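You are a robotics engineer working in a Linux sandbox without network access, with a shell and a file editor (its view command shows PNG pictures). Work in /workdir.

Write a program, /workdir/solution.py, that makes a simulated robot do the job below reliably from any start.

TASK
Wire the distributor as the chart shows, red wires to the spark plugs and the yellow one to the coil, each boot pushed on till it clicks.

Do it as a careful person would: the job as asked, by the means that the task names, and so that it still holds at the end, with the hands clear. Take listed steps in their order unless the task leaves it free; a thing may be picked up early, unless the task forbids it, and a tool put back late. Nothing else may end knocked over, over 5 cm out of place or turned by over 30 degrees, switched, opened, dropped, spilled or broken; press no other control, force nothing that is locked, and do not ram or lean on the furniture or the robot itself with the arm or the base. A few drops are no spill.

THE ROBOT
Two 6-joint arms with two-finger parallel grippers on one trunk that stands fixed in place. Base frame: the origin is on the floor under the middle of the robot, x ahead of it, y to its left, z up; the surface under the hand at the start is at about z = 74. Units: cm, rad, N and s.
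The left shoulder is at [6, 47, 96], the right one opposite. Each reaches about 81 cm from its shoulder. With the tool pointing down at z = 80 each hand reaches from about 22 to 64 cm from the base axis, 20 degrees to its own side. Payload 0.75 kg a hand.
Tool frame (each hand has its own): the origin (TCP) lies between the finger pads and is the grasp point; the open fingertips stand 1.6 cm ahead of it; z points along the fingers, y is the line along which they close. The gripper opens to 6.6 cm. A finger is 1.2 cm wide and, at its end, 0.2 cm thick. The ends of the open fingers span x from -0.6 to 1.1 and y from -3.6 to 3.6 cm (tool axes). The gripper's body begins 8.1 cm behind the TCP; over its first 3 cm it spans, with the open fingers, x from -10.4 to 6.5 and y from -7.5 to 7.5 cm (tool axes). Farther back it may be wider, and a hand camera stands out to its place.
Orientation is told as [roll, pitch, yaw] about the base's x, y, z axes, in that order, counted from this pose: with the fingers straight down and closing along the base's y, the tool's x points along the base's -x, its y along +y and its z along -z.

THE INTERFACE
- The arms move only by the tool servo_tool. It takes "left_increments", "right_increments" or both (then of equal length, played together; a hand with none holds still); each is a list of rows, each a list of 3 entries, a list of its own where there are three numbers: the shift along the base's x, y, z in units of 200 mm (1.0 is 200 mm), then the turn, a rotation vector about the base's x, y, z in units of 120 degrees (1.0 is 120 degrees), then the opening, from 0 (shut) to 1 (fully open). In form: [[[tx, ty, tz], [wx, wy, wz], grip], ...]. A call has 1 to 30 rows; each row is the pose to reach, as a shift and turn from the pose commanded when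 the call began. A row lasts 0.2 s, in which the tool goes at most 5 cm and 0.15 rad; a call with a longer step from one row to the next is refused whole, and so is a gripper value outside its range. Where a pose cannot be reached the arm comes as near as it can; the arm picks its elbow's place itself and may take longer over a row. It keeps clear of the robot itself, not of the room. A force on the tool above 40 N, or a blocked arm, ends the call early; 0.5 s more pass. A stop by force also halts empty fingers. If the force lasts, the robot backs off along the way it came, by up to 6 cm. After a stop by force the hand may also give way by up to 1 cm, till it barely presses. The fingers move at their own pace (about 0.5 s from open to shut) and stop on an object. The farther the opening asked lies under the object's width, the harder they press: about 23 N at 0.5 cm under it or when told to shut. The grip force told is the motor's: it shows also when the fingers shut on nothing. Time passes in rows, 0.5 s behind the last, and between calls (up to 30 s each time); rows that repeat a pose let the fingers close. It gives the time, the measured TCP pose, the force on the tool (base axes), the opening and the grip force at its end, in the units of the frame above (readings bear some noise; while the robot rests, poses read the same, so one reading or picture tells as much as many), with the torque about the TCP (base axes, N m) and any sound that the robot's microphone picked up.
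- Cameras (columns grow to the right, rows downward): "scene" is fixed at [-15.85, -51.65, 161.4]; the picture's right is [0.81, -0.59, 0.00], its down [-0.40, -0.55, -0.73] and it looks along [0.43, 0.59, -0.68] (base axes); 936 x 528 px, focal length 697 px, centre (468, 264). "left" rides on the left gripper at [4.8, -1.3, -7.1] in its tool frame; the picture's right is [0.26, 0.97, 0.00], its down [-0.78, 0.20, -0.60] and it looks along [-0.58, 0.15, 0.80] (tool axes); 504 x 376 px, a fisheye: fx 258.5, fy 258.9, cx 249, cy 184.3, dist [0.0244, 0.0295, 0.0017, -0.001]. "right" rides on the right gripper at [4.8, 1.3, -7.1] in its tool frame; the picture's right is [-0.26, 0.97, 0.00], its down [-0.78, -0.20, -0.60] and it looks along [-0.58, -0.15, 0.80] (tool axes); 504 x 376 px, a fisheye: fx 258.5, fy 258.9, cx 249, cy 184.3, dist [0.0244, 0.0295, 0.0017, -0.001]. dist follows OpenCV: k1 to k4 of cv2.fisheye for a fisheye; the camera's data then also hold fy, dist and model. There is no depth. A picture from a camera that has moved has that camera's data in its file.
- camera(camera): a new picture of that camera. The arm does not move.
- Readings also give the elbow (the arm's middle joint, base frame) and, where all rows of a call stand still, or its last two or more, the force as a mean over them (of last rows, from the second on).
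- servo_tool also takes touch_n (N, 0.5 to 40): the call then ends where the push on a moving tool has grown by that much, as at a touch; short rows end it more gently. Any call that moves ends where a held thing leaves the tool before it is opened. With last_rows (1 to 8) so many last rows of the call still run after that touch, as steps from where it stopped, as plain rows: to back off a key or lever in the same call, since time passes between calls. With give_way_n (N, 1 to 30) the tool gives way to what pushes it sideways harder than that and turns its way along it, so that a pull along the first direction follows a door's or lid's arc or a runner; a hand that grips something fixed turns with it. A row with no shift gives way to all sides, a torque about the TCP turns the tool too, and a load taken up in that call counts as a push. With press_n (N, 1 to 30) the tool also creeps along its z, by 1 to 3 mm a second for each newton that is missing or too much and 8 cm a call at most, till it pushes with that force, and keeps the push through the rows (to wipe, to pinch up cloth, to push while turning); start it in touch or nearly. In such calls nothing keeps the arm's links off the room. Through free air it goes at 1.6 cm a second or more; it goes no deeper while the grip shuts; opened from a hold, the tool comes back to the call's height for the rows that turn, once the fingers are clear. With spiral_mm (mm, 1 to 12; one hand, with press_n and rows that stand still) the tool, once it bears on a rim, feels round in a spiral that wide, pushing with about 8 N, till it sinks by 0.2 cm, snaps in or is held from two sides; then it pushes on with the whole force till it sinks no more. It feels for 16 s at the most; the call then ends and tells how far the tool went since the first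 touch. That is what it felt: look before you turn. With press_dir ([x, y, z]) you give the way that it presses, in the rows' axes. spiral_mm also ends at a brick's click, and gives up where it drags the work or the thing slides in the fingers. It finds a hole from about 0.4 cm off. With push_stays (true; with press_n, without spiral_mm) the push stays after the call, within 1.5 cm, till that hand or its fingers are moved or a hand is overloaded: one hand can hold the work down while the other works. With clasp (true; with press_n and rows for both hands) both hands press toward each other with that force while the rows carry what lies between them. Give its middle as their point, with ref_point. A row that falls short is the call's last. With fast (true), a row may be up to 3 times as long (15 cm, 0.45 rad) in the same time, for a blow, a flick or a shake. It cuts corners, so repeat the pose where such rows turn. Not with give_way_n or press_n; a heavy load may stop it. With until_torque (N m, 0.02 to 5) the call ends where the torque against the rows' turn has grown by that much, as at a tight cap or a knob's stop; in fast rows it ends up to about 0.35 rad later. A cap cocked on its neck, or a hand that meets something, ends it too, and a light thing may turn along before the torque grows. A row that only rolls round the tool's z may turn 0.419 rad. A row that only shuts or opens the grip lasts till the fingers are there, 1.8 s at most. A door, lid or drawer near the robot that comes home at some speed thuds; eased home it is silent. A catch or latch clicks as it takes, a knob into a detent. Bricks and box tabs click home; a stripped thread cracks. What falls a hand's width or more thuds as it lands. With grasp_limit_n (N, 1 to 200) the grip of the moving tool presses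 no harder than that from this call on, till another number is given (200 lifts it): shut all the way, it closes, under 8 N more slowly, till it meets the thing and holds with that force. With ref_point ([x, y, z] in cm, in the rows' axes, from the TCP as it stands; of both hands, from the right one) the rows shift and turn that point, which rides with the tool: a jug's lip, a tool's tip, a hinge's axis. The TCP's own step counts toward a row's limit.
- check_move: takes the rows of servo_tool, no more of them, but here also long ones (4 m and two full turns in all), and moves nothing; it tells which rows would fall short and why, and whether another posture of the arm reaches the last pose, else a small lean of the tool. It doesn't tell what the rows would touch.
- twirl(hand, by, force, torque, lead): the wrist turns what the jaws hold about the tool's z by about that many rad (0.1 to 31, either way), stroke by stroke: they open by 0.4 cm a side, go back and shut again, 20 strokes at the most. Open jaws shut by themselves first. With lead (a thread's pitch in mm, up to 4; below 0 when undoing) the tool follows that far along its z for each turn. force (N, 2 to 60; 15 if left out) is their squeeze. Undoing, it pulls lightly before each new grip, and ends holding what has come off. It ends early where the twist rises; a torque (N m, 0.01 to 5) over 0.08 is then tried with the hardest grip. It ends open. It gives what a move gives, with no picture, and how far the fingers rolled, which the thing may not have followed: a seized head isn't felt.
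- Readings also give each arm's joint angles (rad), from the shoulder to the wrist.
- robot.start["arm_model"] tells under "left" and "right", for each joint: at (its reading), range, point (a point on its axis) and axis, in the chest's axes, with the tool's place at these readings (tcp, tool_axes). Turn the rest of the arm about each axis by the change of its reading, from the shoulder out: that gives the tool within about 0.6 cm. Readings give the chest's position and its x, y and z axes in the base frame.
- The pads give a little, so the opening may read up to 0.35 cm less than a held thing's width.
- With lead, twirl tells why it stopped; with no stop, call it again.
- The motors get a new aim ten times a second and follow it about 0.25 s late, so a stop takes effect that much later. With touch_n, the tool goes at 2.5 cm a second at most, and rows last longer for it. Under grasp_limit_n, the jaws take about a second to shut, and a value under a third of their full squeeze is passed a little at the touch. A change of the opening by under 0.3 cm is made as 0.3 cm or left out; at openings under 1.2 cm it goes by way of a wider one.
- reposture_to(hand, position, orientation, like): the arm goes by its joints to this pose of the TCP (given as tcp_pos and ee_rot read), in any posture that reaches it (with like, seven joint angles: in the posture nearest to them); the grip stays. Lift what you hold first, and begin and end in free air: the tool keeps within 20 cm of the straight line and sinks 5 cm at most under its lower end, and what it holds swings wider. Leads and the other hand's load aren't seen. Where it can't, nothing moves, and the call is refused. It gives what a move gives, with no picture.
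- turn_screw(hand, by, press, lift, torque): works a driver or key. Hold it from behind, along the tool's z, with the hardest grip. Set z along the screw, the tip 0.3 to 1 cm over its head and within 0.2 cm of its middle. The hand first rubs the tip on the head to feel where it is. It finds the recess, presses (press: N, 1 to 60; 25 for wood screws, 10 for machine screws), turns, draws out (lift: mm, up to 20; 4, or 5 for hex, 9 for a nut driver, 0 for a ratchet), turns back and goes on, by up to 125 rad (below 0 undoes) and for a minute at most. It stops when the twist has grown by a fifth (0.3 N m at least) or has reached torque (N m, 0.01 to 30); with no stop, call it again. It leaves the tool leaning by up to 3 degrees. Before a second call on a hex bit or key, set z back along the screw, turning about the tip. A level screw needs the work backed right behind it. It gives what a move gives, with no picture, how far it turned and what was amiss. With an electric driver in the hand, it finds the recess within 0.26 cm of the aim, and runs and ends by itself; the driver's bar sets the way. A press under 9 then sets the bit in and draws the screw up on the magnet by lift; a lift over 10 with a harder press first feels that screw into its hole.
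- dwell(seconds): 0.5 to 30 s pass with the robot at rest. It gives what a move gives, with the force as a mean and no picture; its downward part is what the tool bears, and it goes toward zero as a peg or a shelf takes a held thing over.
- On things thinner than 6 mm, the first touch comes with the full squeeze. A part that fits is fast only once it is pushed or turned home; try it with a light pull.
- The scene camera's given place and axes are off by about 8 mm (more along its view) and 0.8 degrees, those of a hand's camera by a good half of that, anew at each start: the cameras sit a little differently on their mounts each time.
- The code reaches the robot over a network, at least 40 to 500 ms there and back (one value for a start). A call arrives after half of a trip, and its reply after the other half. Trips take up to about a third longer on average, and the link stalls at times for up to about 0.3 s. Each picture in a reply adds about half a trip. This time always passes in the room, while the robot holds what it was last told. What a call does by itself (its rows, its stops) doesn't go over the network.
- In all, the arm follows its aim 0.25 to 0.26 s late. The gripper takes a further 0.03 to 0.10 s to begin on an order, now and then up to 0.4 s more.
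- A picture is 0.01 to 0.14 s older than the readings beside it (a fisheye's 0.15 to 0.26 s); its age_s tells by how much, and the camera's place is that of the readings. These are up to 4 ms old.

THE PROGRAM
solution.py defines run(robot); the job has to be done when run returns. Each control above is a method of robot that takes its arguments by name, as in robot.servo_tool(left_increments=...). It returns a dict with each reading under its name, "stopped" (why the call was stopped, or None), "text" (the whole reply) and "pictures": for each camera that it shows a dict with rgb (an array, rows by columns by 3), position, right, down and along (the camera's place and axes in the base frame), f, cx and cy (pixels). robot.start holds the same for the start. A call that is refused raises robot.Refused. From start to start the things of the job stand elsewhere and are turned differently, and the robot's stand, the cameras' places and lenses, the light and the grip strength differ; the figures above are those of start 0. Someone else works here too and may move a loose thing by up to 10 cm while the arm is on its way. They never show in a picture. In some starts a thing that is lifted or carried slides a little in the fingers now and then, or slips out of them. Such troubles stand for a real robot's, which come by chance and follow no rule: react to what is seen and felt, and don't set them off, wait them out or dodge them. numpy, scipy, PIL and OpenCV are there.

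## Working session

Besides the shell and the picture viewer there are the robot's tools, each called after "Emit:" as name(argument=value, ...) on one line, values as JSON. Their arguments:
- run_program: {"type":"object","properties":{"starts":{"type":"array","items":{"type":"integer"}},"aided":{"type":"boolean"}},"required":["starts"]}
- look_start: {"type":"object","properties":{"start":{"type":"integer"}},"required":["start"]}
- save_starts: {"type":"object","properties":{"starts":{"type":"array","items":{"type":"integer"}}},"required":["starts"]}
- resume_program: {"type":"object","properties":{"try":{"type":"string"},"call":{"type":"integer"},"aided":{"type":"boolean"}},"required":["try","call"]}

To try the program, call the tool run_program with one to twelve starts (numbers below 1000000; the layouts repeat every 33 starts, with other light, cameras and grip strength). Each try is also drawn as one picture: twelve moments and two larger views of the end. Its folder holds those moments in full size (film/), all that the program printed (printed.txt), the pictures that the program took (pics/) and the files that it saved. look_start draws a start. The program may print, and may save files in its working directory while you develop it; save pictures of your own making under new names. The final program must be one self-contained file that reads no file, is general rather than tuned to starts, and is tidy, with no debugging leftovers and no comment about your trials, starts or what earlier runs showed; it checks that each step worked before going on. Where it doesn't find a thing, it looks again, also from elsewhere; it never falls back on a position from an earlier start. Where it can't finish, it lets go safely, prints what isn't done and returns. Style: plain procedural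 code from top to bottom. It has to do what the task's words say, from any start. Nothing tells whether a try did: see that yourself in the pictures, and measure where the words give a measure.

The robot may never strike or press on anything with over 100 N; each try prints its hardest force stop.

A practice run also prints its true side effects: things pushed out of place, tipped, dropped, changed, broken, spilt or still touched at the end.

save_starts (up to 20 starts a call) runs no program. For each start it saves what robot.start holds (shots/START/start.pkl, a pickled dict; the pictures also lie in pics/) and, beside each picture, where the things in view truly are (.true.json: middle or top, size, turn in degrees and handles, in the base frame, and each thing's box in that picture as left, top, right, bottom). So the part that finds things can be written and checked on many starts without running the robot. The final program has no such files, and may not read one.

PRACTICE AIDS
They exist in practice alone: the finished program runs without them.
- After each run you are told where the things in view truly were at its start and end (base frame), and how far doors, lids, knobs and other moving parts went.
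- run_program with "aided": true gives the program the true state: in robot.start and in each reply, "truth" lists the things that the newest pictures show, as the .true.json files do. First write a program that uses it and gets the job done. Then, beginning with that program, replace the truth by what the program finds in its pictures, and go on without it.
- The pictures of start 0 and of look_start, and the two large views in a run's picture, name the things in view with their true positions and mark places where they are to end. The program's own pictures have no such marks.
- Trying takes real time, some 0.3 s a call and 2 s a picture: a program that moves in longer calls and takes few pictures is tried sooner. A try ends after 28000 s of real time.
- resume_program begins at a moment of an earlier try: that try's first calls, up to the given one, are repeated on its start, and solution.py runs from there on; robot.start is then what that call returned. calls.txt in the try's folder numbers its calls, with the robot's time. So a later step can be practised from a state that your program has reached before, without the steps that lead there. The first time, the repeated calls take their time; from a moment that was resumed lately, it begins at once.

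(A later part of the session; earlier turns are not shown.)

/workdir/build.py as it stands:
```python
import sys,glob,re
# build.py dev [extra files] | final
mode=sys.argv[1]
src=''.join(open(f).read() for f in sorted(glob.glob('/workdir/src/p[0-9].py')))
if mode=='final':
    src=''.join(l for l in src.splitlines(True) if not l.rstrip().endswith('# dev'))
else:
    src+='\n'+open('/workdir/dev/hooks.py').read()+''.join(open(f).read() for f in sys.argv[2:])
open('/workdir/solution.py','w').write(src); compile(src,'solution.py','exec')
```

Emit:
resume_program(try="043_start1000", call=444, aided=true)

```text
start 1000: the program crashed; ended at 1044 s after 117 calls; force stops 1, the hardest at 40 N; side effects: ign wire1 b is still touched; ign wire4 is still touched; picture: runs/047_start1000/film.png
truly, at the start (base frame, cm): red plug wire middle [44.4, 34.7, 74.4]; red boot middle [29.4, 33.8, 74.9], turned -95.0 degrees; red plug wire middle [43.9, 43.0, 74.4]; red boot middle [28.9, 42.0, 74.9], turned -95.0 degrees; red boot middle [58.5, 39.2, 74.9], turned -95.0 degrees; red plug wire middle [41.2, 49.9, 74.4]; red boot middle [26.2, 50.9, 74.9], turned -103.0 degrees; red boot middle [55.2, 44.2, 74.9], turned -103.0 degrees; red plug wire middle [45.2, -15.2, 74.4]; red boot middle [30.8, -10.6, 74.9], turned -99.0 degrees; red boot middle [60.3, -15.0, 74.9], turned -99.0 degrees; yellow coil wire middle [41.3, -25.3, 74.4]; yellow boot middle [26.4, -22.9, 74.9], turned -90.0 degrees; yellow boot middle [56.2, -22.9, 74.9], turned -90.0 degrees; wiring chart middle [75.1, 40.3, 87.3], turned -94.0 degrees
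truly, at the end (base frame, cm): red plug wire middle [43.3, 9.3, 95.2]; red boot middle [39.1, 12.7, 86.9], turned 108.0 degrees; red boot middle [48.0, 6.4, 86.7], turned -35.0 degrees; red plug wire middle [39.9, 12.7, 93.5]; red boot middle [33.9, 7.4, 86.9], turned -73.0 degrees; red boot middle [47.7, 14.0, 85.5], turned -21.0 degrees; red plug wire middle [40.8, 17.8, 93.7]; red boot middle [33.9, 12.6, 86.9], turned -87.0 degrees; red boot middle [47.7, 22.0, 85.5], turned 72.0 degrees; red plug wire middle [40.4, 4.2, 91.2]; red boot middle [42.1, 0.3, 80.6], turned -164.0 degrees; red boot middle [39.2, 7.4, 86.9], turned 141.0 degrees; yellow coil wire middle [36.8, 4.2, 96.2]; yellow boot middle [36.6, 10.1, 88.2], turned -77.0 degrees; yellow boot middle [36.1, -2.6, 87.9], turned 112.0 degrees; wiring chart middle [75.1, 40.3, 87.3], turned -94.0 degrees
Traceback (most recent call last):
  File "solution.py", line 1824, in run
    try: fn(Spy(robot))
         ~~^^^^^^^^^^^^
  File "solution.py", line 1871, in pulltest
    if job['pops']: del job['seated'][post]; lift(job,hand,4)
                                             ~~~~^^^^^^^^^^^^
  File "solution.py", line 1402, in lift
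    if not slide(job, hand, goal, 0.3) and job["pops"]:
           ~~~~~^^^^^^^^^^^^^^^^^^^^^^
  File "solution.py", line 774, in slide
    played = follow(job, hand, joints_for(job, hand, here @ nudge(parts * step)), pace=pace)
  File "solution.py", line 762, in follow
    if not command(job, hand, aims[first:first + 30], grip)["played"]:
           ~~~~~~~^^^^^^^^^^^^^^^^^^^^^^^^^^^^^^^^^^^^^^^^^
  File "solution.py", line 729, in command
    reply = listen(job, job["robot"].servo_tool(**{hand + "_increments": rows}))
                        ~~~~~~~~~~~~~~~~~~~~~~~^^^^^^^^^^^^^^^^^^^^^^^^^^^^^^^^
  File "solution.py", line 1816, in f
    r=getattr(s.rb,n)(**k); CALLS[0]+=1
Refused: row 1 steps farther than a row can; nothing moved
```

```bash
cd /workdir && cp final_v11.py solution.py; for r in runs/046_* runs/047_*; do echo $r; grep -v "cmd \|miss \|route\|track\|still" $r/notes.txt | cut -c1-160; done
```

```text
runs/046_start1013
engine scene True [32.13  5.14 74.   -0.  ]
engine True
plug 4 before TRUE [42.8, -7.1, 85.6] y144 t5
cost 2.9459869417246556
  held mouth [1.48 0.06 1.23] axis [-0.77 -0.02 -0.64] fit 0.88 w 1.57 world [43.18 -7.31 85.53  0.01 -0.1   1.  ] TRUE [42.7, -7.1, 85.6] y143 t4
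held True TRUE [42.7, -7.1, 85.6] y143 t4
0 [0.0, 0.0, 2.2] [43.44, -7.2, 85.93] TRUE [42.7, -7.1, 85.6] y143 t4 pops 0
1 [1.0, 1.0, -0.6] [43.43, -7.2, 85.93] TRUE [42.7, -7.1, 85.5] y143 t4 pops 0
2 [3.2, 2.3, -1.8] [43.43, -7.2, 85.93] TRUE [42.7, -7.1, 85.6] y143 t4 pops 0
3 [3.9, 2.0, -6.0] [43.43, -7.2, 85.94] TRUE [42.7, -7.1, 85.6] y144 t4 pops 0
4 [2.8, 0.8, -5.8] [43.43, -7.2, 85.94] TRUE [42.7, -7.1, 85.6] y143 t4 pops 0
5 [2.4, 1.1, -9.4] [43.43, -7.2, 85.95] TRUE [42.7, -7.1, 85.6] y143 t4 pops 0
6 [1.0, 1.1, -10.6] [43.42, -7.2, 85.95] TRUE [42.7, -7.1, 85.6] y143 t4 pops 0
7 [-2.1, -2.4, -11.5] [43.42, -7.2, 85.97] TRUE [42.7, -7.1, 85.6] y144 t4 pops 0
8 [-1.8, -1.8, -13.3] [43.43, -7.2, 85.98] TRUE [42.7, -7.1, 85.6] y144 t4 pops 0
9 [1.6, -3.6, -14.9] [43.42, -7.22, 86.04] TRUE [42.7, -7.1, 85.6] y144 t4 pops 0
10 [-0.8, -4.7, -14.5] [43.42, -7.22, 86.06] TRUE [42.7, -7.1, 85.7] y144 t4 pops 0
11 [3.4, -2.8, -16.4] [43.42, -7.22, 86.09] TRUE [42.7, -7.1, 85.7] y144 t4 pops 0
12 [1.9, -5.5, -16.2] [43.43, -7.22, 86.14] TRUE [42.7, -7.1, 85.7] y144 t4 pops 0
13 [-2.9, -7.9, -19.9] [43.44, -7.22, 86.18] TRUE [42.7, -7.1, 85.8] y144 t4 pops 0
14 [-3.0, -6.7, -20.8] [43.43, -7.22, 86.25] TRUE [42.7, -7.1, 85.8] y144 t4 pops 0
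   TEXT 61 right joints allow a turn about the tool's z of: [5.236, -0.873] | heard: pop
15 [-3.1, -8.3, -13.9] [43.61, -6.97, 87.43] TRUE [42.9, -6.8, 87.0] y144 t3 pops 1
plug 3 before TRUE [42.7, 0.7, 85.7] y-77 t11
cost 3.835461063262937
  held mouth [0.93 0.03 2.09] axis [-0.52 -0.03 -0.85] fit 0.84 w 1.59 world [43.17  0.52 85.69  0.01 -0.16  0.99] TRUE [42.7, 0.7, 85.6] y-78 t11
held True TRUE [42.7, 0.7, 85.6] y-78 t11
0 [8.6, 8.7, -2.7] [42.97, 0.35, 86.2] TRUE [42.7, 0.7, 85.6] y-78 t11 pops 0
1 [9.4, 11.0, -4.7] [42.96, 0.35, 86.2] TRUE [42.7, 0.7, 85.7] y-77 t11 pops 0
2 [7.7, 8.6, -7.6] [42.97, 0.34, 86.21] TRUE [42.7, 0.7, 85.7] y-77 t11 pops 0
3 [-0.4, 2.2, -11.8] [42.96, 0.34, 86.21] TRUE [42.7, 0.7, 85.7] y-77 t11 pops 0
4 [4.6, 5.5, -10.9] [42.96, 0.34, 86.23] TRUE [42.7, 0.7, 85.7] y-77 t11 pops 0
5 [2.5, 2.0, -10.3] [42.96, 0.34, 86.24] TRUE [42.7, 0.7, 85.7] y-77 t11 pops 0
6 [7.2, 7.1, -13.8] [42.96, 0.35, 86.29] TRUE [42.6, 0.7, 85.7] y-77 t11 pops 0
7 [0.8, 1.0, -15.2] [42.97, 0.33, 86.32] TRUE [42.7, 0.7, 85.8] y-77 t11 pops 0
8 [7.6, 5.9, -13.8] [42.95, 0.37, 86.37] TRUE [42.6, 0.7, 85.8] y-77 t11 pops 0
9 [10.5, 7.4, -15.0] [42.96, 0.36, 86.4] TRUE [42.6, 0.7, 85.8] y-77 t11 pops 0
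10 [4.6, 3.8, -19.4] [42.96, 0.36, 86.42] TRUE [42.6, 0.7, 85.9] y-77 t11 pops 0
11 [-0.8, -3.8, -18.1] [43.0, 0.34, 86.6] TRUE [42.7, 0.7, 86.1] y-77 t11 pops 0
12 [3.7, -1.4, -18.0] [43.02, 0.32, 86.68] TRUE [42.7, 0.7, 86.1] y-77 t11 pops 0
   TEXT 107 right joints allow a turn about the tool's z of: [4.189, -1.92] | heard: pop
13 [3.0, -1.7, -16.3] [43.03, 0.36, 86.99] TRUE [42.7, 0.7, 86.4] y-77 t11 pops 1
cpu 3.65022387 calls 112
runs/047_start1000
engine scene True [35.47 11.72 74.    0.01]
engine True
plug 4 before TRUE [47.7, -1.9, 85.7] y117 t2
cost 2.6895583506876553
  held mouth [ 1.33 -0.06  1.29] axis [-0.75  0.03 -0.67] fit 0.99 w 1.65 world [47.64 -1.59 85.68 -0.02  0.03  1.  ] TRUE [47.7, -1.9, 85.7] y116 t3
held True TRUE [47.7, -1.9, 85.7] y116 t3
0 [-12.9, -11.2, 1.9] [47.94, -2.17, 85.53] TRUE [47.7, -1.9, 85.7] y116 t3 pops 0
1 [-11.2, -8.8, -2.2] [47.93, -2.17, 85.54] TRUE [47.7, -1.9, 85.7] y116 t3 pops 0
2 [-3.7, -4.3, -1.3] [47.93, -2.16, 85.54] TRUE [47.7, -1.9, 85.7] y116 t3 pops 0
3 [-9.6, -9.8, -3.7] [47.93, -2.15, 85.54] TRUE [47.7, -1.9, 85.7] y116 t3 pops 0
4 [-8.9, -8.2, -4.9] [47.94, -2.15, 85.54] TRUE [47.7, -1.9, 85.7] y116 t3 pops 0
5 [-9.9, -8.5, -8.4] [47.94, -2.14, 85.55] TRUE [47.7, -1.9, 85.7] y116 t2 pops 0
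6 [-7.5, -8.5, -9.1] [47.94, -2.14, 85.55] TRUE [47.7, -1.9, 85.7] y116 t2 pops 0
7 [-0.6, -0.5, -8.0] [47.95, -2.06, 85.62] TRUE [47.7, -1.9, 85.7] y111 t2 pops 0
8 [-9.5, -7.6, -12.2] [47.95, -2.05, 85.63] TRUE [47.7, -1.9, 85.7] y110 t2 pops 0
9 [-8.4, -8.0, -13.0] [47.95, -2.04, 85.66] TRUE [47.7, -1.9, 85.8] y110 t2 pops 0
10 [-12.2, -10.2, -15.1] [47.98, -2.03, 85.7] TRUE [47.7, -1.9, 85.8] y109 t2 pops 0
11 [4.2, -1.7, -14.9] [47.98, -2.02, 85.74] TRUE [47.7, -1.9, 85.9] y108 t2 pops 0
12 [-7.6, -8.4, -14.4] [47.96, -2.01, 85.8] TRUE [47.7, -1.9, 85.9] y108 t2 pops 0
13 [-7.9, -11.6, -15.7] [47.99, -2.0, 85.91] TRUE [47.8, -1.9, 86.1] y106 t2 pops 0
14 [-10.1, -10.4, -18.0] [48.05, -1.89, 86.12] TRUE [47.8, -1.8, 86.2] y104 t4 pops 0
   TEXT 63 right joints allow a turn about the tool's z of: [4.538, -1.396] | heard: pop | stops so far: 1, the hardest at 40 N
15 [-7.6, -9.4, -17.8] [48.07, -1.86, 86.16] TRUE [47.8, -1.8, 86.3] y104 t5 pops 1
plug 3 before TRUE [47.8, 6.0, 85.6] y-40 t5
cost 4.106256144115437
  held mouth [ 1.12 -0.07  2.35] axis [-0.63 -0.03 -0.78] fit 0.90 w 1.60 world [47.69  6.53 85.48  0.03 -0.03  1.  ] TRUE [47.7, 6.0, 85.6] y-36 t2
held True TRUE [47.7, 6.0, 85.6] y-36 t2
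0 [-12.5, -12.2, 0.6] [47.87, 5.4, 85.85] TRUE [47.7, 6.0, 85.6] y-36 t2 pops 0
1 [-20.0, -17.0, -2.0] [47.87, 5.4, 85.86] TRUE [47.7, 6.0, 85.6] y-36 t2 pops 0
2 [-13.1, -12.4, -5.1] [47.87, 5.4, 85.86] TRUE [47.7, 6.0, 85.6] y-36 t2 pops 0
3 [2.2, 2.7, -3.4] [47.87, 5.4, 85.85] TRUE [47.7, 6.0, 85.6] y-36 t2 pops 0
4 [3.2, 3.9, -4.4] [47.87, 5.41, 85.85] TRUE [47.7, 6.0, 85.6] y-36 t2 pops 0
5 [4.0, 4.7, -7.2] [47.87, 5.41, 85.86] TRUE [47.7, 6.0, 85.6] y-35 t2 pops 0
6 [-7.7, -7.1, -10.0] [47.87, 5.41, 85.86] TRUE [47.7, 6.0, 85.6] y-36 t2 pops 0
7 [-2.4, -3.5, -10.4] [47.87, 5.41, 85.87] TRUE [47.7, 6.0, 85.6] y-36 t2 pops 0
8 [-16.8, -17.1, -14.2] [47.88, 5.42, 85.91] TRUE [47.7, 6.0, 85.6] y-36 t2 pops 0
9 [-19.5, -18.0, -14.8] [47.89, 5.43, 86.01] TRUE [47.7, 6.0, 85.7] y-36 t2 pops 0
10 [-16.5, -15.9, -16.5] [47.89, 5.43, 86.04] TRUE [47.7, 6.0, 85.8] y-36 t1 pops 0
11 [12.3, 10.7, -12.5] [47.9, 5.44, 86.06] TRUE [47.7, 6.0, 85.8] y-36 t2 pops 0
12 [5.7, 3.2, -15.9] [47.88, 5.45, 86.09] TRUE [47.7, 6.0, 85.8] y-36 t2 pops 0
13 [-2.1, -4.4, -18.8] [47.88, 5.46, 86.1] TRUE [47.7, 6.0, 85.8] y-36 t2 pops 0
14 [-9.6, -11.4, -20.8] [47.89, 5.46, 86.13] TRUE [47.7, 6.0, 85.9] y-36 t1 pops 0
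15 [-7.8, -10.1, -18.7] [47.94, 5.58, 86.37] TRUE [47.8, 6.2, 86.2] y-35 t4 pops 0
   TEXT 115 right joints allow a turn about the tool's z of: [4.014, -2.094] | heard: pop | stops so far: 1, the hardest at 40 N
16 [-1.0, -2.1, -19.1] [48.14, 5.87, 87.0] TRUE [48.0, 6.4, 86.7] y-35 t7 pops 1
cpu 3.9518118979999994 calls 116
```

```bash
cd /workdir && cmp solution.py final_v11.py && echo "final in place"; grep -l -i "refus" runs/*/printed.txt runs/*/notes.txt 2>/dev/null; echo ---; ls runs | wc -l; echo ---; cat runs/03[0-9]_*/notes.txt runs/04[0-2]_*/notes.txt 2>/dev/null | grep "TEXT" | sed 's/.*TEXT [0-9]* //' | sed 's/[-0-9.]\+/N/g' | tr '|' '\n' | sed 's/^ *//; s/ *$//' | cut -c1-170 | sort | uniq -c | sort -rn | head -30
```

```text
final in place
runs/011_start0/printed.txt
runs/016_start0/printed.txt
runs/016_start12/printed.txt
runs/016_start2/printed.txt
runs/047_start1000/printed.txt
---
244
---
   1108 heard: snap
    747 left joints allow a turn about the tool's z of: [N, N]
    498 right joints allow a turn about the tool's z of: [N, N]
    179 stops so far: N, the hardest at N N
     97 head pan, tilt: [N, N]
     57 heard: pop
     17 stopped in row N (right hand): the force on the tool passed its limit at N N (the readings are from after the stop); the commanded pose is now the measured one
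     16 stopped in row N (left hand): the force on the tool passed its limit at N N (the readings are from after the stop); the commanded pose is now the measured one
     16 heard: thud
     15 stopped in row N (left hand): the held thing left the tool; the commanded pose is now the measured one
      8 stopped in row N (right hand): the held thing left the tool; the commanded pose is now the measured one
      8 left hand out of reach, approached as far as the arm can: row N (row N: joint N at its end (N is at the shoulder); short by N cm and N rad)
      3 left hand out of reach, approached as far as the arm can: row N (row N: the arm would meet the robot's body; short by N cm and N rad)
      3 left hand out of reach, approached as far as the arm can: row N (row N: the arm is stretched; short by N cm and N rad)
      2 right hand out of reach, approached as far as the arm can: row N (row N: the arm is stretched; short by N cm and N rad)
      2 heard: pop, thud
      1 stopped in row N (right hand): the arm was blocked; the commanded pose is now the measured one
      1 left hand out of reach, approached as far as the arm can: row N (row N: the arm can't take that pose from this posture; short by N cm and N rad)
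      1 heard: thud, thud
```

Emit:
run_program(starts=[1024,1025,1026,1027,1028,1029,1030,1031,1032,1033,1034,1035])

```text
start 1024: the program ran to its end; ended at 707 s after 329 calls; force stops 0; side effects: none; picture: runs/048_start1024/film.png
truly, at the start (base frame, cm): red plug wire middle [43.1, 22.1, 74.4]; red boot middle [28.0, 22.3, 74.9], turned -100.0 degrees; red boot middle [57.4, 17.2, 74.9], turned -100.0 degrees; red plug wire middle [40.1, 29.0, 74.4]; red boot middle [25.2, 27.1, 74.9], turned -92.0 degrees; red boot middle [55.0, 26.0, 74.9], turned -92.0 degrees; red plug wire middle [41.1, 40.1, 74.4]; red boot middle [26.1, 39.6, 74.9], turned -97.0 degrees; red boot middle [55.6, 35.8, 74.9], turned -97.0 degrees; red plug wire middle [48.2, -24.8, 74.4]; red boot middle [33.1, -25.4, 74.9], turned -79.0 degrees; red boot middle [62.3, -19.5, 74.9], turned -79.0 degrees; yellow coil wire middle [43.0, -35.7, 74.4]; yellow boot middle [28.0, -37.9, 74.9], turned -72.0 degrees; yellow boot middle [56.4, -28.8, 74.9], turned -72.0 degrees; wiring chart middle [71.6, 26.0, 87.3], turned -92.0 degrees
truly, at the end (base frame, cm): red plug wire middle [34.9, 2.4, 93.6]; red boot middle [28.9, -2.6, 86.9], turned -78.0 degrees; red boot middle [42.7, 4.0, 85.5], turned 23.0 degrees; red plug wire middle [36.0, 7.8, 93.7]; red boot middle [28.9, 2.6, 86.9], turned -77.0 degrees; red boot middle [42.7, 12.0, 85.5], turned 90.0 degrees; red plug wire middle [37.9, -1.5, 94.5]; red boot middle [34.1, 2.7, 86.9], turned 90.0 degrees; red boot middle [42.7, -4.0, 85.5], turned -72.0 degrees; red plug wire middle [38.4, -7.8, 94.4]; red boot middle [34.1, -2.5, 86.9], turned -71.0 degrees; red boot middle [42.7, -12.0,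 85.5], turned 122.0 degrees; yellow coil wire middle [30.4, -6.3, 96.1]; yellow boot middle [31.5, 0.0, 88.1], turned -115.0 degrees; yellow boot middle [31.0, -12.5, 87.9], turned 101.0 degrees

start 1025: the program ran to its end; ended at 937 s after 493 calls; force stops 0; side effects: none; picture: runs/048_start1025/film.png
truly, at the start (base frame, cm): red plug wire middle [40.3, 31.5, 74.4]; red boot middle [25.8, 27.5, 74.9], turned -84.0 degrees; red boot middle [55.5, 30.8, 74.9], turned -83.0 degrees; red plug wire middle [41.1, 38.5, 74.4]; red boot middle [27.1, 32.7, 74.9], turned -77.0 degrees; red boot middle [56.1, 39.5, 74.9], turned -77.0 degrees; red plug wire middle [42.8, 45.5, 74.4]; red boot middle [28.0, 42.4, 74.9], turned -87.0 degrees; red boot middle [57.8, 43.8, 74.9], turned -87.0 degrees; red plug wire middle [48.6, -12.5, 74.4]; red boot middle [33.5, -11.3, 74.9], turned -85.0 degrees; red boot middle [63.2, -8.7, 74.9], turned -85.0 degrees; yellow coil wire middle [40.5, -23.2, 74.4]; yellow boot middle [26.7, -17.2, 74.9], turned -104.0 degrees; yellow boot middle [55.6, -24.5, 74.9], turned -104.0 degrees
truly, at the end (base frame, cm): red plug wire middle [40.0, 12.6, 93.6]; red boot middle [33.9, 7.4, 86.9], turned -89.0 degrees; red boot middle [47.7, 14.0, 85.5], turned -16.0 degrees; red plug wire middle [42.7, 8.3, 94.5]; red boot middle [39.1, 12.6, 86.9], turned 104.0 degrees; red boot middle [47.7, 6.0, 85.5], turned -58.0 degrees; red plug wire middle [40.6, 18.0, 93.8]; red boot middle [33.9, 12.6, 87.0], turned -146.0 degrees; red boot middle [47.7, 22.0, 85.5], turned -3.0 degrees; red plug wire middle [41.7, 0.7, 93.7]; red boot middle [39.1, 7.4, 87.0], turned -113.0 degrees; red boot middle [47.7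, -2.0, 85.5], turned -166.0 degrees; yellow coil wire middle [37.6, 4.5, 96.0]; yellow boot middle [36.5, 10.0, 88.1], turned -47.0 degrees; yellow boot middle [36.0, -2.5, 87.9], turned 120.0 degrees

start 1026: the program ran to its end; ended at 874 s after 389 calls; force stops 0; side effects: none; picture: runs/048_start1026/film.png
truly, at the start (base frame, cm): red plug wire middle [37.9, 40.7, 74.4]; red boot middle [22.9, 39.8, 74.9], turned -96.0 degrees; red boot middle [52.5, 36.8, 74.9], turned -96.0 degrees; red plug wire middle [36.0, 46.1, 74.4]; red boot middle [21.1, 44.0, 74.9], turned -91.0 degrees; red boot middle [50.9, 43.4, 74.9], turned -91.0 degrees; red plug wire middle [36.5, 55.3, 74.4]; red boot middle [21.4, 54.1, 74.9], turned -95.0 degrees; red boot middle [51.1, 51.7, 74.9], turned -95.0 degrees; red plug wire middle [44.2, -9.9, 74.4]; red boot middle [29.3, -7.8, 74.9], turned -89.0 degrees; red boot middle [59.1, -7.1, 74.9], turned -89.0 degrees; yellow coil wire middle [37.7, -21.4, 74.4]; yellow boot middle [22.9, -24.4, 74.9], turned -69.0 degrees; yellow boot middle [50.8, -13.9, 74.9], turned -69.0 degrees; float middle [40.0, -77.5, 75.4], turned -90.0 degrees
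truly, at the end (base frame, cm): red plug wire middle [38.6, 14.8, 94.6]; red boot middle [42.7, 11.0, 85.5], turned -46.0 degrees; red boot middle [34.1, 17.7, 86.9], turned 132.0 degrees; red plug wire middle [35.1, 23.8, 93.6]; red boot middle [28.9, 17.6, 86.9], turned -121.0 degrees; red boot middle [42.7, 27.0, 85.5], turned -10.0 degrees; red plug wire middle [34.9, 17.8, 93.5]; red boot middle [28.9, 12.4, 86.9], turned -83.0 degrees; red boot middle [42.7, 19.0, 85.5], turned -14.0 degrees; red plug wire middle [38.6, 7.3, 94.3]; red boot middle [34.1, 12.5, 86.9], turned -48.0 degrees; red boot middle [42.7, 3.0, 85.5], turned 146.0 degrees; yellow coil wire middle [32.7, 9.3, 96.0]; yellow boot middle [31.5, 15.0, 88.1], turned -56.0 degrees; yellow boot middle [31.0, 2.5, 87.9], turned 110.0 degrees

start 1027: the program ran to its end; ended at 755 s after 339 calls; force stops 1, the hardest at 40 N; side effects: none; picture: runs/048_start1027/film.png
truly, at the start (base frame, cm): red plug wire middle [49.3, 35.3, 74.4]; red boot middle [34.3, 34.1, 74.9], turned -95.0 degrees; red boot middle [64.0, 31.8, 74.9], turned -95.0 degrees; red plug wire middle [47.3, 42.2, 74.4]; red boot middle [32.3, 41.2, 74.9], turned -96.0 degrees; red boot middle [62.0, 38.3, 74.9], turned -96.0 degrees; red plug wire middle [48.1, 51.6, 74.4]; red boot middle [33.9, 46.6, 74.9], turned -80.0 degrees; red boot middle [63.2, 51.9, 74.9], turned -80.0 degrees; red plug wire middle [53.8, -15.2, 74.4]; red boot middle [39.1, -11.4, 74.9], turned -95.0 degrees; red boot middle [68.8, -14.0, 74.9], turned -95.0 degrees; yellow coil wire middle [50.3, -19.7, 74.4]; yellow boot middle [35.4, -16.9, 74.9], turned -92.0 degrees; yellow boot middle [65.2, -17.7,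 74.9], turned -92.0 degrees
truly, at the end (base frame, cm): red plug wire middle [44.8, 12.6, 93.5]; red boot middle [38.9, 7.4, 86.9], turned -65.0 degrees; red boot middle [52.7, 13.9, 85.5], turned -13.0 degrees; red plug wire middle [47.7, 8.4, 94.4]; red boot middle [52.7, 6.0, 85.5], turned -116.0 degrees; red boot middle [44.2, 12.7, 86.9], turned 27.0 degrees; red plug wire middle [44.6, 19.3, 93.3]; red boot middle [38.9, 12.6, 86.9], turned -66.0 degrees; red boot middle [52.7, 22.0, 85.5], turned -21.0 degrees; red plug wire middle [48.8, 2.3, 94.4]; red boot middle [44.1, 7.4, 86.9], turned -80.0 degrees; red boot middle [52.7, -2.0, 85.5], turned 107.0 degrees; yellow coil wire middle [40.4, 3.9, 96.1]; yellow boot middle [41.5, 10.0, 88.1], turned -112.0 degrees; yellow boot middle [41.0, -2.5, 87.9], turned 99.0 degrees

start 1028: the program ran to its end; ended at 691 s after 345 calls; force stops 0; side effects: none; picture: runs/048_start1028/film.png
truly, at the start (base frame, cm): red plug wire middle [36.0, 35.1, 74.4]; red boot middle [20.9, 34.6, 74.9], turned -97.0 degrees; red boot middle [50.5, 30.7, 74.9], turned -98.0 degrees; red plug wire middle [35.8, 42.4, 74.4]; red boot middle [21.1, 39.1, 74.9], turned -86.0 degrees; red boot middle [50.8, 41.0, 74.9], turned -86.0 degrees; red plug wire middle [34.9, 52.1, 74.4]; red boot middle [19.8, 51.3, 74.9], turned -96.0 degrees; red boot middle [49.5, 48.1, 74.9], turned -96.0 degrees; red plug wire middle [36.7, -14.0, 74.4]; red boot middle [21.7, -11.9, 74.9], turned -89.0 degrees; red boot middle [51.5, -11.2, 74.9], turned -89.0 degrees; yellow coil wire middle [40.3, -25.4, 74.4]; yellow boot middle [25.4, -27.9, 74.9], turned -71.0 degrees; yellow boot middle [53.6, -18.4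, 74.9], turned -71.0 degrees
truly, at the end (base frame, cm): red plug wire middle [38.8, 9.9, 94.5]; red boot middle [42.7, 6.0, 85.5], turned -49.0 degrees; red boot middle [34.1, 12.6, 86.9], turned 138.0 degrees; red plug wire middle [35.8, 11.7, 93.9]; red boot middle [28.9, 7.4, 86.9], turned -77.0 degrees; red boot middle [42.6, 14.2, 85.6], turned 92.0 degrees; red plug wire middle [34.3, 19.7, 93.0]; red boot middle [28.8, 12.7, 86.9], turned -77.0 degrees; red boot middle [42.7, 22.0, 85.5], turned -48.0 degrees; red plug wire middle [37.5, 1.4, 94.1]; red boot middle [34.1, 7.5, 86.9], turned -81.0 degrees; red boot middle [42.7, -2.1, 85.6], turned 147.0 degrees; yellow coil wire middle [32.0, 3.3, 96.1]; yellow boot middle [31.5, 10.1, 88.1], turned -83.0 degrees; yellow boot middle [31.0, -2.6, 87.9], turned 83.0 degrees; wiring chart middle [69.4, 45.0, 87.3], turned -83.0 degrees

start 1029: the program ran to its end; ended at 677 s after 331 calls; force stops 0; side effects: none; picture: runs/048_start1029/film.png
truly, at the start (base frame, cm): red plug wire middle [40.4, 36.8, 74.4]; red boot middle [25.5, 34.5, 74.9], turned -90.0 degrees; red boot middle [55.3, 34.4, 74.9], turned -90.0 degrees; red plug wire middle [42.0, 42.3, 74.4]; red boot middle [27.1, 40.5, 74.9], turned -92.0 degrees; red boot middle [56.8, 39.4, 74.9], turned -92.0 degrees; red plug wire middle [40.7, 52.5, 74.4]; red boot middle [26.9, 46.5, 74.9], turned -75.0 degrees; red boot middle [55.8, 54.0, 74.9], turned -75.0 degrees; red plug wire middle [53.3, -14.1, 74.4]; red boot middle [38.2, -14.2, 74.9], turned -80.0 degrees; red boot middle [67.6, -9.1, 74.9], turned -80.0 degrees; yellow coil wire middle [42.8, -22.3, 74.4]; yellow boot middle [28.4, -17.8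, 74.9], turned -98.0 degrees; yellow boot middle [57.9, -22.0, 74.9], turned -98.0 degrees
truly, at the end (base frame, cm): red plug wire middle [39.9, 12.9, 93.5]; red boot middle [33.9, 7.4, 86.9], turned -84.0 degrees; red boot middle [47.7, 14.0, 85.5], turned -13.0 degrees; red plug wire middle [43.9, 9.2, 94.5]; red boot middle [39.1, 12.6, 86.9], turned 121.0 degrees; red boot middle [47.7, 6.0, 85.5], turned -79.0 degrees; red plug wire middle [40.1, 18.7, 93.6]; red boot middle [34.0, 12.6, 86.9], turned -88.0 degrees; red boot middle [47.7, 22.1, 85.6], turned 43.0 degrees; red plug wire middle [42.7, 1.4, 94.2]; red boot middle [39.1, 7.5, 86.9], turned -72.0 degrees; red boot middle [47.7, -2.2, 85.6], turned 145.0 degrees; yellow coil wire middle [34.8, 3.9, 96.0]; yellow boot middle [36.4, 10.1, 88.2], turned -112.0 degrees; yellow boot middle [36.0, -2.6, 87.9], turned 112.0 degrees

start 1030: the program ran to its end; ended at 686 s after 320 calls; force stops 0; side effects: none; picture: runs/048_start1030/film.png
truly, at the start (base frame, cm): red plug wire middle [35.1, 40.8, 74.4]; red boot middle [20.5, 37.0, 74.9], turned -84.0 degrees; red boot middle [50.2, 39.9, 74.9], turned -84.0 degrees; red plug wire middle [35.4, 48.8, 74.4]; red boot middle [20.6, 45.8, 74.9], turned -88.0 degrees; red boot middle [50.4, 47.0, 74.9], turned -88.0 degrees; red plug wire middle [37.0, 57.2, 74.4]; red boot middle [22.2, 54.6, 74.9], turned -89.0 degrees; red boot middle [52.0, 55.1, 74.9], turned -89.0 degrees; red plug wire middle [37.6, -12.0, 74.4]; red boot middle [22.7, -9.7, 74.9], turned -90.0 degrees; red boot middle [52.5, -9.5, 74.9], turned -90.0 degrees; yellow coil wire middle [37.6, -19.5, 74.4]; yellow boot middle [22.5, -18.7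, 74.9], turned -84.0 degrees; yellow boot middle [52.1, -15.5, 74.9], turned -84.0 degrees
truly, at the end (base frame, cm): red plug wire middle [38.1, 14.3, 94.6]; red boot middle [42.7, 11.0, 85.5], turned -36.0 degrees; red boot middle [34.0, 17.7, 87.0], turned 124.0 degrees; red plug wire middle [35.4, 16.6, 93.8]; red boot middle [28.9, 12.4, 86.9], turned -77.0 degrees; red boot middle [42.7, 19.0, 85.5], turned 74.0 degrees; red plug wire middle [35.4, 23.3, 93.6]; red boot middle [28.9, 17.6, 86.9], turned -84.0 degrees; red boot middle [42.7, 27.0, 85.5], turned 55.0 degrees; red plug wire middle [39.0, 7.5, 94.4]; red boot middle [34.1, 12.4, 86.9], turned -71.0 degrees; red boot middle [42.7, 3.0, 85.5], turned 109.0 degrees; yellow coil wire middle [33.5, 9.6, 95.6]; yellow boot middle [31.5, 15.0, 88.1], turned -26.0 degrees; yellow boot middle [31.0, 2.5, 87.9], turned 106.0 degrees; wiring chart middle [68.4, 51.5, 87.3], turned -88.0 degrees

start 1031: the program ran to its end; ended at 806 s after 320 calls; force stops 0; side effects: none; picture: runs/048_start1031/film.png
truly, at the start (base frame, cm): red plug wire middle [44.6, 36.2, 74.4]; red boot middle [29.9, 32.8, 74.9], turned -86.0 degrees; red boot middle [59.6, 34.8, 74.9], turned -86.0 degrees; red plug wire middle [47.0, 40.6, 74.4]; red boot middle [32.2, 37.5, 74.9], turned -87.0 degrees; red boot middle [62.0, 39.0, 74.9], turned -87.0 degrees; red plug wire middle [49.2, 51.4, 74.4]; red boot middle [34.4, 54.5, 74.9], turned -111.0 degrees; red boot middle [62.2, 43.8, 74.9], turned -111.0 degrees; red plug wire middle [47.5, -15.0, 74.4]; red boot middle [32.5, -13.7, 74.9], turned -86.0 degrees; red boot middle [62.2, -11.4, 74.9], turned -85.0 degrees; yellow coil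 wire middle [49.2, -22.9, 74.4]; yellow boot middle [34.3, -25.3, 74.9], turned -72.0 degrees; yellow boot middle [62.6, -16.0, 74.9], turned -72.0 degrees
truly, at the end (base frame, cm): red plug wire middle [44.8, 12.7, 93.5]; red boot middle [38.9, 7.4, 86.9], turned -78.0 degrees; red boot middle [52.7, 14.0, 85.5], turned -9.0 degrees; red plug wire middle [47.0, 7.1, 93.9]; red boot middle [44.1, 12.6, 86.9], turned 106.0 degrees; red boot middle [52.7, 6.0, 85.5], turned 2.0 degrees; red plug wire middle [45.5, 18.1, 93.7]; red boot middle [38.9, 12.6, 86.9], turned -136.0 degrees; red boot middle [52.7, 22.0, 85.5], turned -2.0 degrees; red plug wire middle [47.9, 1.7, 94.2]; red boot middle [44.1, 7.5, 86.9], turned -67.0 degrees; red boot middle [52.7, -2.1, 85.5], turned 145.0 degrees; yellow coil wire middle [40.1, 3.8, 96.0]; yellow boot middle [41.5, 10.0, 88.1], turned -94.0 degrees; yellow boot middle [41.0, -2.5, 87.9], turned 127.0 degrees

start 1032: the program ran to its end; ended at 666 s after 336 calls; force stops 0; side effects: none; picture: runs/048_start1032/film.png
truly, at the start (base frame, cm): red plug wire middle [46.1, 29.0, 74.4]; red boot middle [31.3, 26.5, 74.9], turned -90.0 degrees; red boot middle [61.1, 26.7, 74.9], turned -90.0 degrees; red plug wire middle [45.5, 36.3, 74.4]; red boot middle [30.5, 35.2, 74.9], turned -95.0 degrees; red boot middle [60.2, 32.6, 74.9], turned -95.0 degrees; red plug wire middle [45.4, 40.8, 74.4]; red boot middle [30.3, 40.3, 74.9], turned -97.0 degrees; red boot middle [59.8, 36.5, 74.9], turned -97.0 degrees; red plug wire middle [45.1, -20.2, 74.4]; red boot middle [30.4, -16.5, 74.9], turned -95.0 degrees; red boot middle [60.1, -19.1, 74.9], turned -95.0 degrees; yellow coil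 wire middle [46.2, -31.3, 74.4]; yellow boot middle [31.1, -32.3, 74.9], turned -77.0 degrees; yellow boot middle [60.1, -25.5, 74.9], turned -77.0 degrees; wiring chart middle [76.6, 36.4, 87.3], turned -90.0 degrees
truly, at the end (base frame, cm): red plug wire middle [44.6, 7.9, 93.4]; red boot middle [38.9, 2.4, 86.9], turned -67.0 degrees; red boot middle [52.7, 9.0, 85.5], turned -17.0 degrees; red plug wire middle [51.3, 3.4, 93.2]; red boot middle [52.7, 0.8, 85.6], turned -171.0 degrees; red boot middle [44.2, 7.7, 86.9], turned 44.0 degrees; red plug wire middle [44.7, 13.9, 93.4]; red boot middle [38.9, 7.6, 86.9], turned -75.0 degrees; red boot middle [52.7, 16.9, 85.5], turned -11.0 degrees; red plug wire middle [47.3, -4.1, 93.8]; red boot middle [44.1, 2.4, 86.9], turned -68.0 degrees; red boot middle [52.8, -7.0, 85.5], turned -150.0 degrees; yellow coil wire middle [39.6, -1.3, 95.9]; yellow boot middle [41.5, 5.0, 88.1], turned -110.0 degrees; yellow boot middle [41.0, -7.5, 87.9], turned 136.0 degrees

start 1033: the program ran to its end; ended at 713 s after 337 calls; force stops 1, the hardest at 40 N; side effects: none; picture: runs/048_start1033/film.png
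truly, at the start (base frame, cm): red plug wire middle [44.4, 34.7, 74.4]; red boot middle [29.4, 33.8, 74.9], turned -95.0 degrees; red boot middle [59.0, 30.9, 74.9], turned -95.0 degrees; red plug wire middle [43.9, 43.0, 74.4]; red boot middle [28.9, 42.0, 74.9], turned -95.0 degrees; red boot middle [58.5, 39.2, 74.9], turned -95.0 degrees; red plug wire middle [41.2, 49.9, 74.4]; red boot middle [26.2, 50.9, 74.9], turned -103.0 degrees; red boot middle [55.2, 44.2, 74.9], turned -103.0 degrees; red plug wire middle [45.2, -15.2, 74.4]; red boot middle [30.8, -10.6, 74.9], turned -99.0 degrees; red boot middle [60.3, -15.0, 74.9], turned -99.0 degrees; yellow coil wire middle [41.3, -25.3, 74.4]; yellow boot middle [26.4, -22.9, 74.9], turned -90.0 degrees; yellow boot middle [56.2, -22.9, 74.9], turned -90.0 degrees
truly, at the end (base frame, cm): red plug wire middle [42.3, 7.9, 94.3]; red boot middle [39.1, 12.6, 86.9], turned 100.0 degrees; red boot middle [47.7, 6.0, 85.5], turned -46.0 degrees; red plug wire middle [39.9, 12.7, 93.5]; red boot middle [33.9, 7.4, 86.9], turned -75.0 degrees; red boot middle [47.7, 14.0, 85.5], turned -17.0 degrees; red plug wire middle [39.8, 19.0, 93.4]; red boot middle [33.9, 12.6, 86.9], turned -86.0 degrees; red boot middle [47.7, 22.0, 85.5], turned -8.0 degrees; red plug wire middle [42.8, 1.6, 94.1]; red boot middle [39.1, 7.4, 86.9], turned -43.0 degrees; red boot middle [47.8, -2.0, 85.5], turned -178.0 degrees; yellow coil wire middle [37.4, 4.4, 96.1]; yellow boot middle [36.5, 10.0, 88.1], turned -56.0 degrees; yellow boot middle [36.0, -2.5, 87.9], turned 117.0 degrees

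start 1034: the program ran to its end; ended at 651 s after 322 calls; force stops 0; side effects: none; picture: runs/048_start1034/film.png
truly, at the start (base frame, cm): red plug wire middle [44.8, 36.6, 74.4]; red boot middle [29.7, 35.5, 74.9], turned -95.0 degrees; red boot middle [59.4, 32.9, 74.9], turned -95.0 degrees; red plug wire middle [41.3, 41.9, 74.4]; red boot middle [26.2, 41.2, 74.9], turned -96.0 degrees; red boot middle [55.9, 37.9, 74.9], turned -96.0 degrees; red plug wire middle [41.5, 49.7, 74.4]; red boot middle [26.8, 46.4, 74.9], turned -86.0 degrees; red boot middle [56.5, 48.2, 74.9], turned -87.0 degrees; red plug wire middle [50.9, -14.3, 74.5]; red boot middle [36.3, -11.3, 74.9], turned -93.0 degrees; red boot middle [66.0, -12.7, 74.9], turned -93.0 degrees; yellow coil wire middle [42.8, -22.8, 74.4]; yellow boot middle [27.9, -25.0, 74.9], turned -72.0 degrees; yellow boot middle [56.3, -16.0, 74.9], turned -72.0 degrees; wiring chart middle [76.4, 41.0, 87.3], turned -82.0 degrees
truly, at the end (base frame, cm): red plug wire middle [42.9, 8.4, 94.5]; red boot middle [39.1, 12.7, 86.9], turned 105.0 degrees; red boot middle [47.8, 6.0, 85.6], turned -59.0 degrees; red plug wire middle [39.9, 12.6, 93.5]; red boot middle [33.9, 7.4, 86.9], turned -83.0 degrees; red boot middle [47.7, 14.0, 85.5], turned -9.0 degrees; red plug wire middle [40.1, 18.4, 93.4]; red boot middle [33.9, 12.6, 86.9], turned -59.0 degrees; red boot middle [47.7, 22.1, 85.5], turned 78.0 degrees; red plug wire middle [42.9, 1.6, 94.1]; red boot middle [39.1, 7.5, 86.9], turned -77.0 degrees; red boot middle [47.7, -2.0, 85.5], turned 142.0 degrees; yellow coil wire middle [35.5, 3.8, 96.1]; yellow boot middle [36.5, 10.0, 88.1], turned -106.0 degrees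; yellow boot middle [36.0, -2.5, 87.9], turned 104.0 degrees

start 1035: the program ran to its end; ended at 712 s after 350 calls; force stops 0; side effects: none; picture: runs/048_start1035/film.png
truly, at the start (base frame, cm): red plug wire middle [42.0, 29.6, 74.4]; red boot middle [26.9, 28.4, 74.9], turned -95.0 degrees; red boot middle [56.6, 26.1, 74.9], turned -95.0 degrees; red plug wire middle [42.4, 37.1, 74.4]; red boot middle [27.4, 35.1, 74.9], turned -92.0 degrees; red boot middle [57.2, 34.2, 74.9], turned -92.0 degrees; red plug wire middle [40.9, 46.9, 74.4]; red boot middle [26.4, 42.6, 74.9], turned -83.0 degrees; red boot middle [56.0, 46.5, 74.9], turned -83.0 degrees; red plug wire middle [54.6, -22.0, 74.4]; red boot middle [40.0, -18.5, 74.9], turned -95.0 degrees; red boot middle [69.5, -20.1, 74.9], turned -91.0 degrees; yellow coil wire middle [48.5, -32.0, 74.8]; yellow boot middle [33.4, -33.1, 74.9], turned 85.0 degrees; yellow boot middle [63.2, -35.8, 74.9], turned 85.0 degrees; wiring chart middle [75.5, 42.1, 87.3], turned -102.0 degrees
truly, at the end (base frame, cm): red plug wire middle [39.7, 7.1, 93.3]; red boot middle [33.9, 2.3, 87.0], turned -54.0 degrees; red boot middle [47.7, 9.0, 85.5], turned 68.0 degrees; red plug wire middle [42.7, 3.2, 94.5]; red boot middle [39.0, 7.6, 87.0], turned 156.0 degrees; red boot middle [47.7, 1.0, 85.5], turned -5.0 degrees; red plug wire middle [39.6, 14.3, 93.3]; red boot middle [33.9, 7.6, 86.9], turned -78.0 degrees; red boot middle [47.7, 17.0, 85.5], turned -23.0 degrees; red plug wire middle [42.4, -3.9, 93.9]; red boot middle [39.1, 2.4, 86.9], turned -56.0 degrees; red boot middle [47.7, -7.0, 85.5], turned -163.0 degrees; yellow coil wire middle [35.1, -1.0, 96.1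]; yellow boot middle [36.0, -7.5, 87.9], turned 97.0 degrees; yellow boot middle [36.5, 5.1, 88.1], turned -92.0 degrees
```

```bash
cd /workdir && python build.py dev
```

```text
(no output)
```

Emit:
run_program(starts=[1033,1027,1000,1025,1022], aided=true)

```text
start 1033: the program ran to its end; ended at 682 s after 341 calls; force stops 0; side effects: none; picture: runs/049_start1033/film.png
truly, at the start (base frame, cm): red plug wire middle [44.4, 34.7, 74.4]; red boot middle [29.4, 33.8, 74.9], turned -95.0 degrees; red boot middle [59.0, 30.9, 74.9], turned -95.0 degrees; red plug wire middle [43.9, 43.0, 74.4]; red boot middle [28.9, 42.0, 74.9], turned -95.0 degrees; red boot middle [58.5, 39.2, 74.9], turned -95.0 degrees; red plug wire middle [41.2, 49.9, 74.4]; red boot middle [26.2, 50.9, 74.9], turned -103.0 degrees; red boot middle [55.2, 44.2, 74.9], turned -103.0 degrees; red plug wire middle [45.2, -15.2, 74.4]; red boot middle [30.8, -10.6, 74.9], turned -99.0 degrees; red boot middle [60.3, -15.0, 74.9], turned -99.0 degrees; yellow coil wire middle [41.3, -25.3, 74.4]; yellow boot middle [26.4, -22.9, 74.9], turned -90.0 degrees; yellow boot middle [56.2, -22.9, 74.9], turned -90.0 degrees
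truly, at the end (base frame, cm): red plug wire middle [42.1, 7.6, 94.3]; red boot middle [39.1, 12.6, 86.9], turned 97.0 degrees; red boot middle [47.7, 5.8, 85.6], turned -52.0 degrees; red plug wire middle [40.1, 12.7, 93.6]; red boot middle [33.9, 7.4, 86.9], turned -95.0 degrees; red boot middle [47.7, 14.0, 85.5], turned -19.0 degrees; red plug wire middle [39.7, 19.1, 93.3]; red boot middle [33.9, 12.6, 86.9], turned -83.0 degrees; red boot middle [47.7, 22.0, 85.5], turned -8.0 degrees; red plug wire middle [43.0, 2.4, 94.3]; red boot middle [39.1, 7.4, 86.9], turned -40.0 degrees; red boot middle [47.7, -2.0, 85.5], turned 162.0 degrees; yellow coil wire middle [37.5, 4.5, 96.0]; yellow boot middle [36.5, 10.0, 88.1], turned -46.0 degrees; yellow boot middle [36.0, -2.5, 87.9], turned 124.0 degrees

start 1027: the program ran to its end; ended at 935 s after 418 calls; force stops 0; side effects: none; picture: runs/049_start1027/film.png
truly, at the start (base frame, cm): red plug wire middle [49.3, 35.3, 74.4]; red boot middle [34.3, 34.1, 74.9], turned -95.0 degrees; red boot middle [64.0, 31.8, 74.9], turned -95.0 degrees; red plug wire middle [47.3, 42.2, 74.4]; red boot middle [32.3, 41.2, 74.9], turned -96.0 degrees; red boot middle [62.0, 38.3, 74.9], turned -96.0 degrees; red plug wire middle [48.1, 51.6, 74.4]; red boot middle [33.9, 46.6, 74.9], turned -80.0 degrees; red boot middle [63.2, 51.9, 74.9], turned -80.0 degrees; red plug wire middle [53.8, -15.2, 74.4]; red boot middle [39.1, -11.4, 74.9], turned -95.0 degrees; red boot middle [68.8, -14.0, 74.9], turned -95.0 degrees; yellow coil wire middle [50.3, -19.7, 74.4]; yellow boot middle [35.4, -16.9, 74.9], turned -92.0 degrees; yellow boot middle [65.2, -17.7, 74.9], turned -92.0 degrees
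truly, at the end (base frame, cm): red plug wire middle [45.1, 12.9, 93.5]; red boot middle [39.0, 7.4, 87.0], turned -69.0 degrees; red boot middle [52.7, 13.9, 85.5], turned -33.0 degrees; red plug wire middle [46.9, 8.3, 94.2]; red boot middle [52.7, 5.9, 85.6], turned -43.0 degrees; red boot middle [44.1, 12.7, 86.9], turned 56.0 degrees; red plug wire middle [44.8, 19.3, 93.3]; red boot middle [39.0, 12.7, 87.0], turned -66.0 degrees; red boot middle [52.7, 22.0, 85.5], turned -24.0 degrees; red plug wire middle [48.3, 3.0, 94.3]; red boot middle [44.1, 7.5, 86.9], turned 1.0 degrees; red boot middle [52.8, -2.0, 85.5], turned -173.0 degrees; yellow coil wire middle [40.2, 3.8, 96.0]; yellow boot middle [41.5, 10.0, 88.1], turned -111.0 degrees; yellow boot middle [41.0, -2.5, 87.9], turned 117.0 degrees

start 1000: the program ran to its end; ended at 818 s after 418 calls; force stops 1, the hardest at 40 N; side effects: none; picture: runs/049_start1000/film.png
truly, at the start (base frame, cm): red plug wire middle [44.4, 34.7, 74.4]; red boot middle [29.4, 33.8, 74.9], turned -95.0 degrees; red plug wire middle [43.9, 43.0, 74.4]; red boot middle [28.9, 42.0, 74.9], turned -95.0 degrees; red boot middle [58.5, 39.2, 74.9], turned -95.0 degrees; red plug wire middle [41.2, 49.9, 74.4]; red boot middle [26.2, 50.9, 74.9], turned -103.0 degrees; red boot middle [55.2, 44.2, 74.9], turned -103.0 degrees; red plug wire middle [45.2, -15.2, 74.4]; red boot middle [30.8, -10.6, 74.9], turned -99.0 degrees; red boot middle [60.3, -15.0, 74.9], turned -99.0 degrees; yellow coil wire middle [41.3, -25.3, 74.4]; yellow boot middle [26.4, -22.9, 74.9], turned -90.0 degrees; yellow boot middle [56.2, -22.9, 74.9], turned -90.0 degrees; wiring chart middle [75.1, 40.3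, 87.3], turned -94.0 degrees
truly, at the end (base frame, cm): red plug wire middle [42.2, 7.6, 94.2]; red boot middle [39.1, 12.7, 86.9], turned 97.0 degrees; red boot middle [47.7, 6.0, 85.5], turned -32.0 degrees; red plug wire middle [39.9, 12.6, 93.5]; red boot middle [33.9, 7.4, 86.9], turned -74.0 degrees; red boot middle [47.7, 13.9, 85.5], turned -14.0 degrees; red plug wire middle [40.0, 18.9, 93.4]; red boot middle [34.0, 12.6, 86.9], turned -79.0 degrees; red boot middle [47.8, 21.9, 85.6], turned -10.0 degrees; red plug wire middle [42.1, 0.9, 93.8]; red boot middle [39.1, 7.4, 86.9], turned -71.0 degrees; red boot middle [47.7, -2.0, 85.5], turned -159.0 degrees; yellow coil wire middle [37.7, 4.9, 95.9]; yellow boot middle [36.5, 10.1, 88.2], turned -38.0 degrees; yellow boot middle [36.0, -2.5, 87.9], turned 126.0 degrees

start 1025: the program ran to its end; ended at 855 s after 443 calls; force stops 0; side effects: none; picture: runs/049_start1025/film.png
truly, at the start (base frame, cm): red plug wire middle [40.3, 31.5, 74.4]; red boot middle [25.8, 27.5, 74.9], turned -84.0 degrees; red boot middle [55.5, 30.8, 74.9], turned -83.0 degrees; red plug wire middle [41.1, 38.5, 74.4]; red boot middle [27.1, 32.7, 74.9], turned -77.0 degrees; red boot middle [56.1, 39.5, 74.9], turned -77.0 degrees; red plug wire middle [42.8, 45.5, 74.4]; red boot middle [28.0, 42.4, 74.9], turned -87.0 degrees; red boot middle [57.8, 43.8, 74.9], turned -87.0 degrees; red plug wire middle [48.6, -12.5, 74.4]; red boot middle [33.5, -11.3, 74.9], turned -85.0 degrees; red boot middle [63.2, -8.7, 74.9], turned -85.0 degrees; yellow coil wire middle [40.5, -23.2, 74.4]; yellow boot middle [26.7, -17.2, 74.9], turned -104.0 degrees; yellow boot middle [55.6, -24.5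, 74.9], turned -104.0 degrees
truly, at the end (base frame, cm): red plug wire middle [39.8, 12.5, 93.4]; red boot middle [33.9, 7.4, 86.9], turned -69.0 degrees; red boot middle [47.7, 14.1, 85.5], turned 60.0 degrees; red plug wire middle [42.3, 7.6, 94.2]; red boot middle [39.1, 12.6, 86.9], turned 112.0 degrees; red boot middle [47.7, 6.0, 85.5], turned -4.0 degrees; red plug wire middle [39.7, 19.1, 93.3]; red boot middle [33.9, 12.6, 86.9], turned -75.0 degrees; red boot middle [47.7, 22.0, 85.5], turned -17.0 degrees; red plug wire middle [42.5, 1.7, 94.1]; red boot middle [39.1, 7.5, 86.9], turned -93.0 degrees; red boot middle [47.7, -2.0, 85.5], turned 114.0 degrees; yellow coil wire middle [38.1, 3.5, 95.8]; yellow boot middle [35.9, -2.6, 88.0], turned 68.0 degrees; yellow boot middle [36.5, 10.0, 88.1], turned -14.0 degrees

start 1022: the program ran to its end; ended at 794 s after 360 calls; force stops 0; side effects: none; picture: runs/049_start1022/film.png
truly, at the start (base frame, cm): red plug wire middle [48.2, 23.7, 74.4]; red boot middle [33.2, 22.4, 74.9], turned -94.0 degrees; red boot middle [62.9, 20.2, 74.9], turned -94.0 degrees; red plug wire middle [40.1, 25.5, 75.2]; red boot middle [26.3, 19.7, 75.1], turned -81.0 degrees; red boot middle [55.2, 26.8, 75.0], turned -77.0 degrees; red plug wire middle [50.3, 40.5, 74.4]; red boot middle [35.5, 43.4, 74.9], turned -110.0 degrees; red boot middle [63.4, 33.1, 74.9], turned -110.0 degrees; red plug wire middle [48.2, -25.9, 74.4]; red boot middle [33.4, -22.7, 74.9], turned -93.0 degrees; red boot middle [63.2, -24.1, 74.9], turned -93.0 degrees; yellow coil wire middle [50.9, -32.5, 74.4]; yellow boot middle [35.8, -31.4, 74.9], turned -85.0 degrees; yellow boot middle [65.5, -28.7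, 74.9], turned -85.0 degrees
truly, at the end (base frame, cm): red plug wire middle [40.0, 2.3, 93.6]; red boot middle [33.9, -2.6, 86.9], turned -74.0 degrees; red boot middle [47.8, 3.9, 85.6], turned -13.0 degrees; red plug wire middle [42.4, -2.2, 94.2]; red boot middle [47.7, -4.0, 85.5], turned -74.0 degrees; red boot middle [39.2, 2.7, 86.9], turned 97.0 degrees; red plug wire middle [40.4, 8.3, 93.7]; red boot middle [34.0, 2.6, 86.9], turned -97.0 degrees; red boot middle [47.7, 12.0, 85.5], turned 32.0 degrees; red plug wire middle [42.7, -8.4, 94.2]; red boot middle [39.1, -2.6, 86.9], turned -73.0 degrees; red boot middle [47.7, -12.0, 85.5], turned 147.0 degrees; yellow coil wire middle [38.1, -5.4, 95.7]; yellow boot middle [36.5, 0.0, 88.1], turned -21.0 degrees; yellow boot middle [36.0, -12.6, 87.9], turned 114.0 degrees
```

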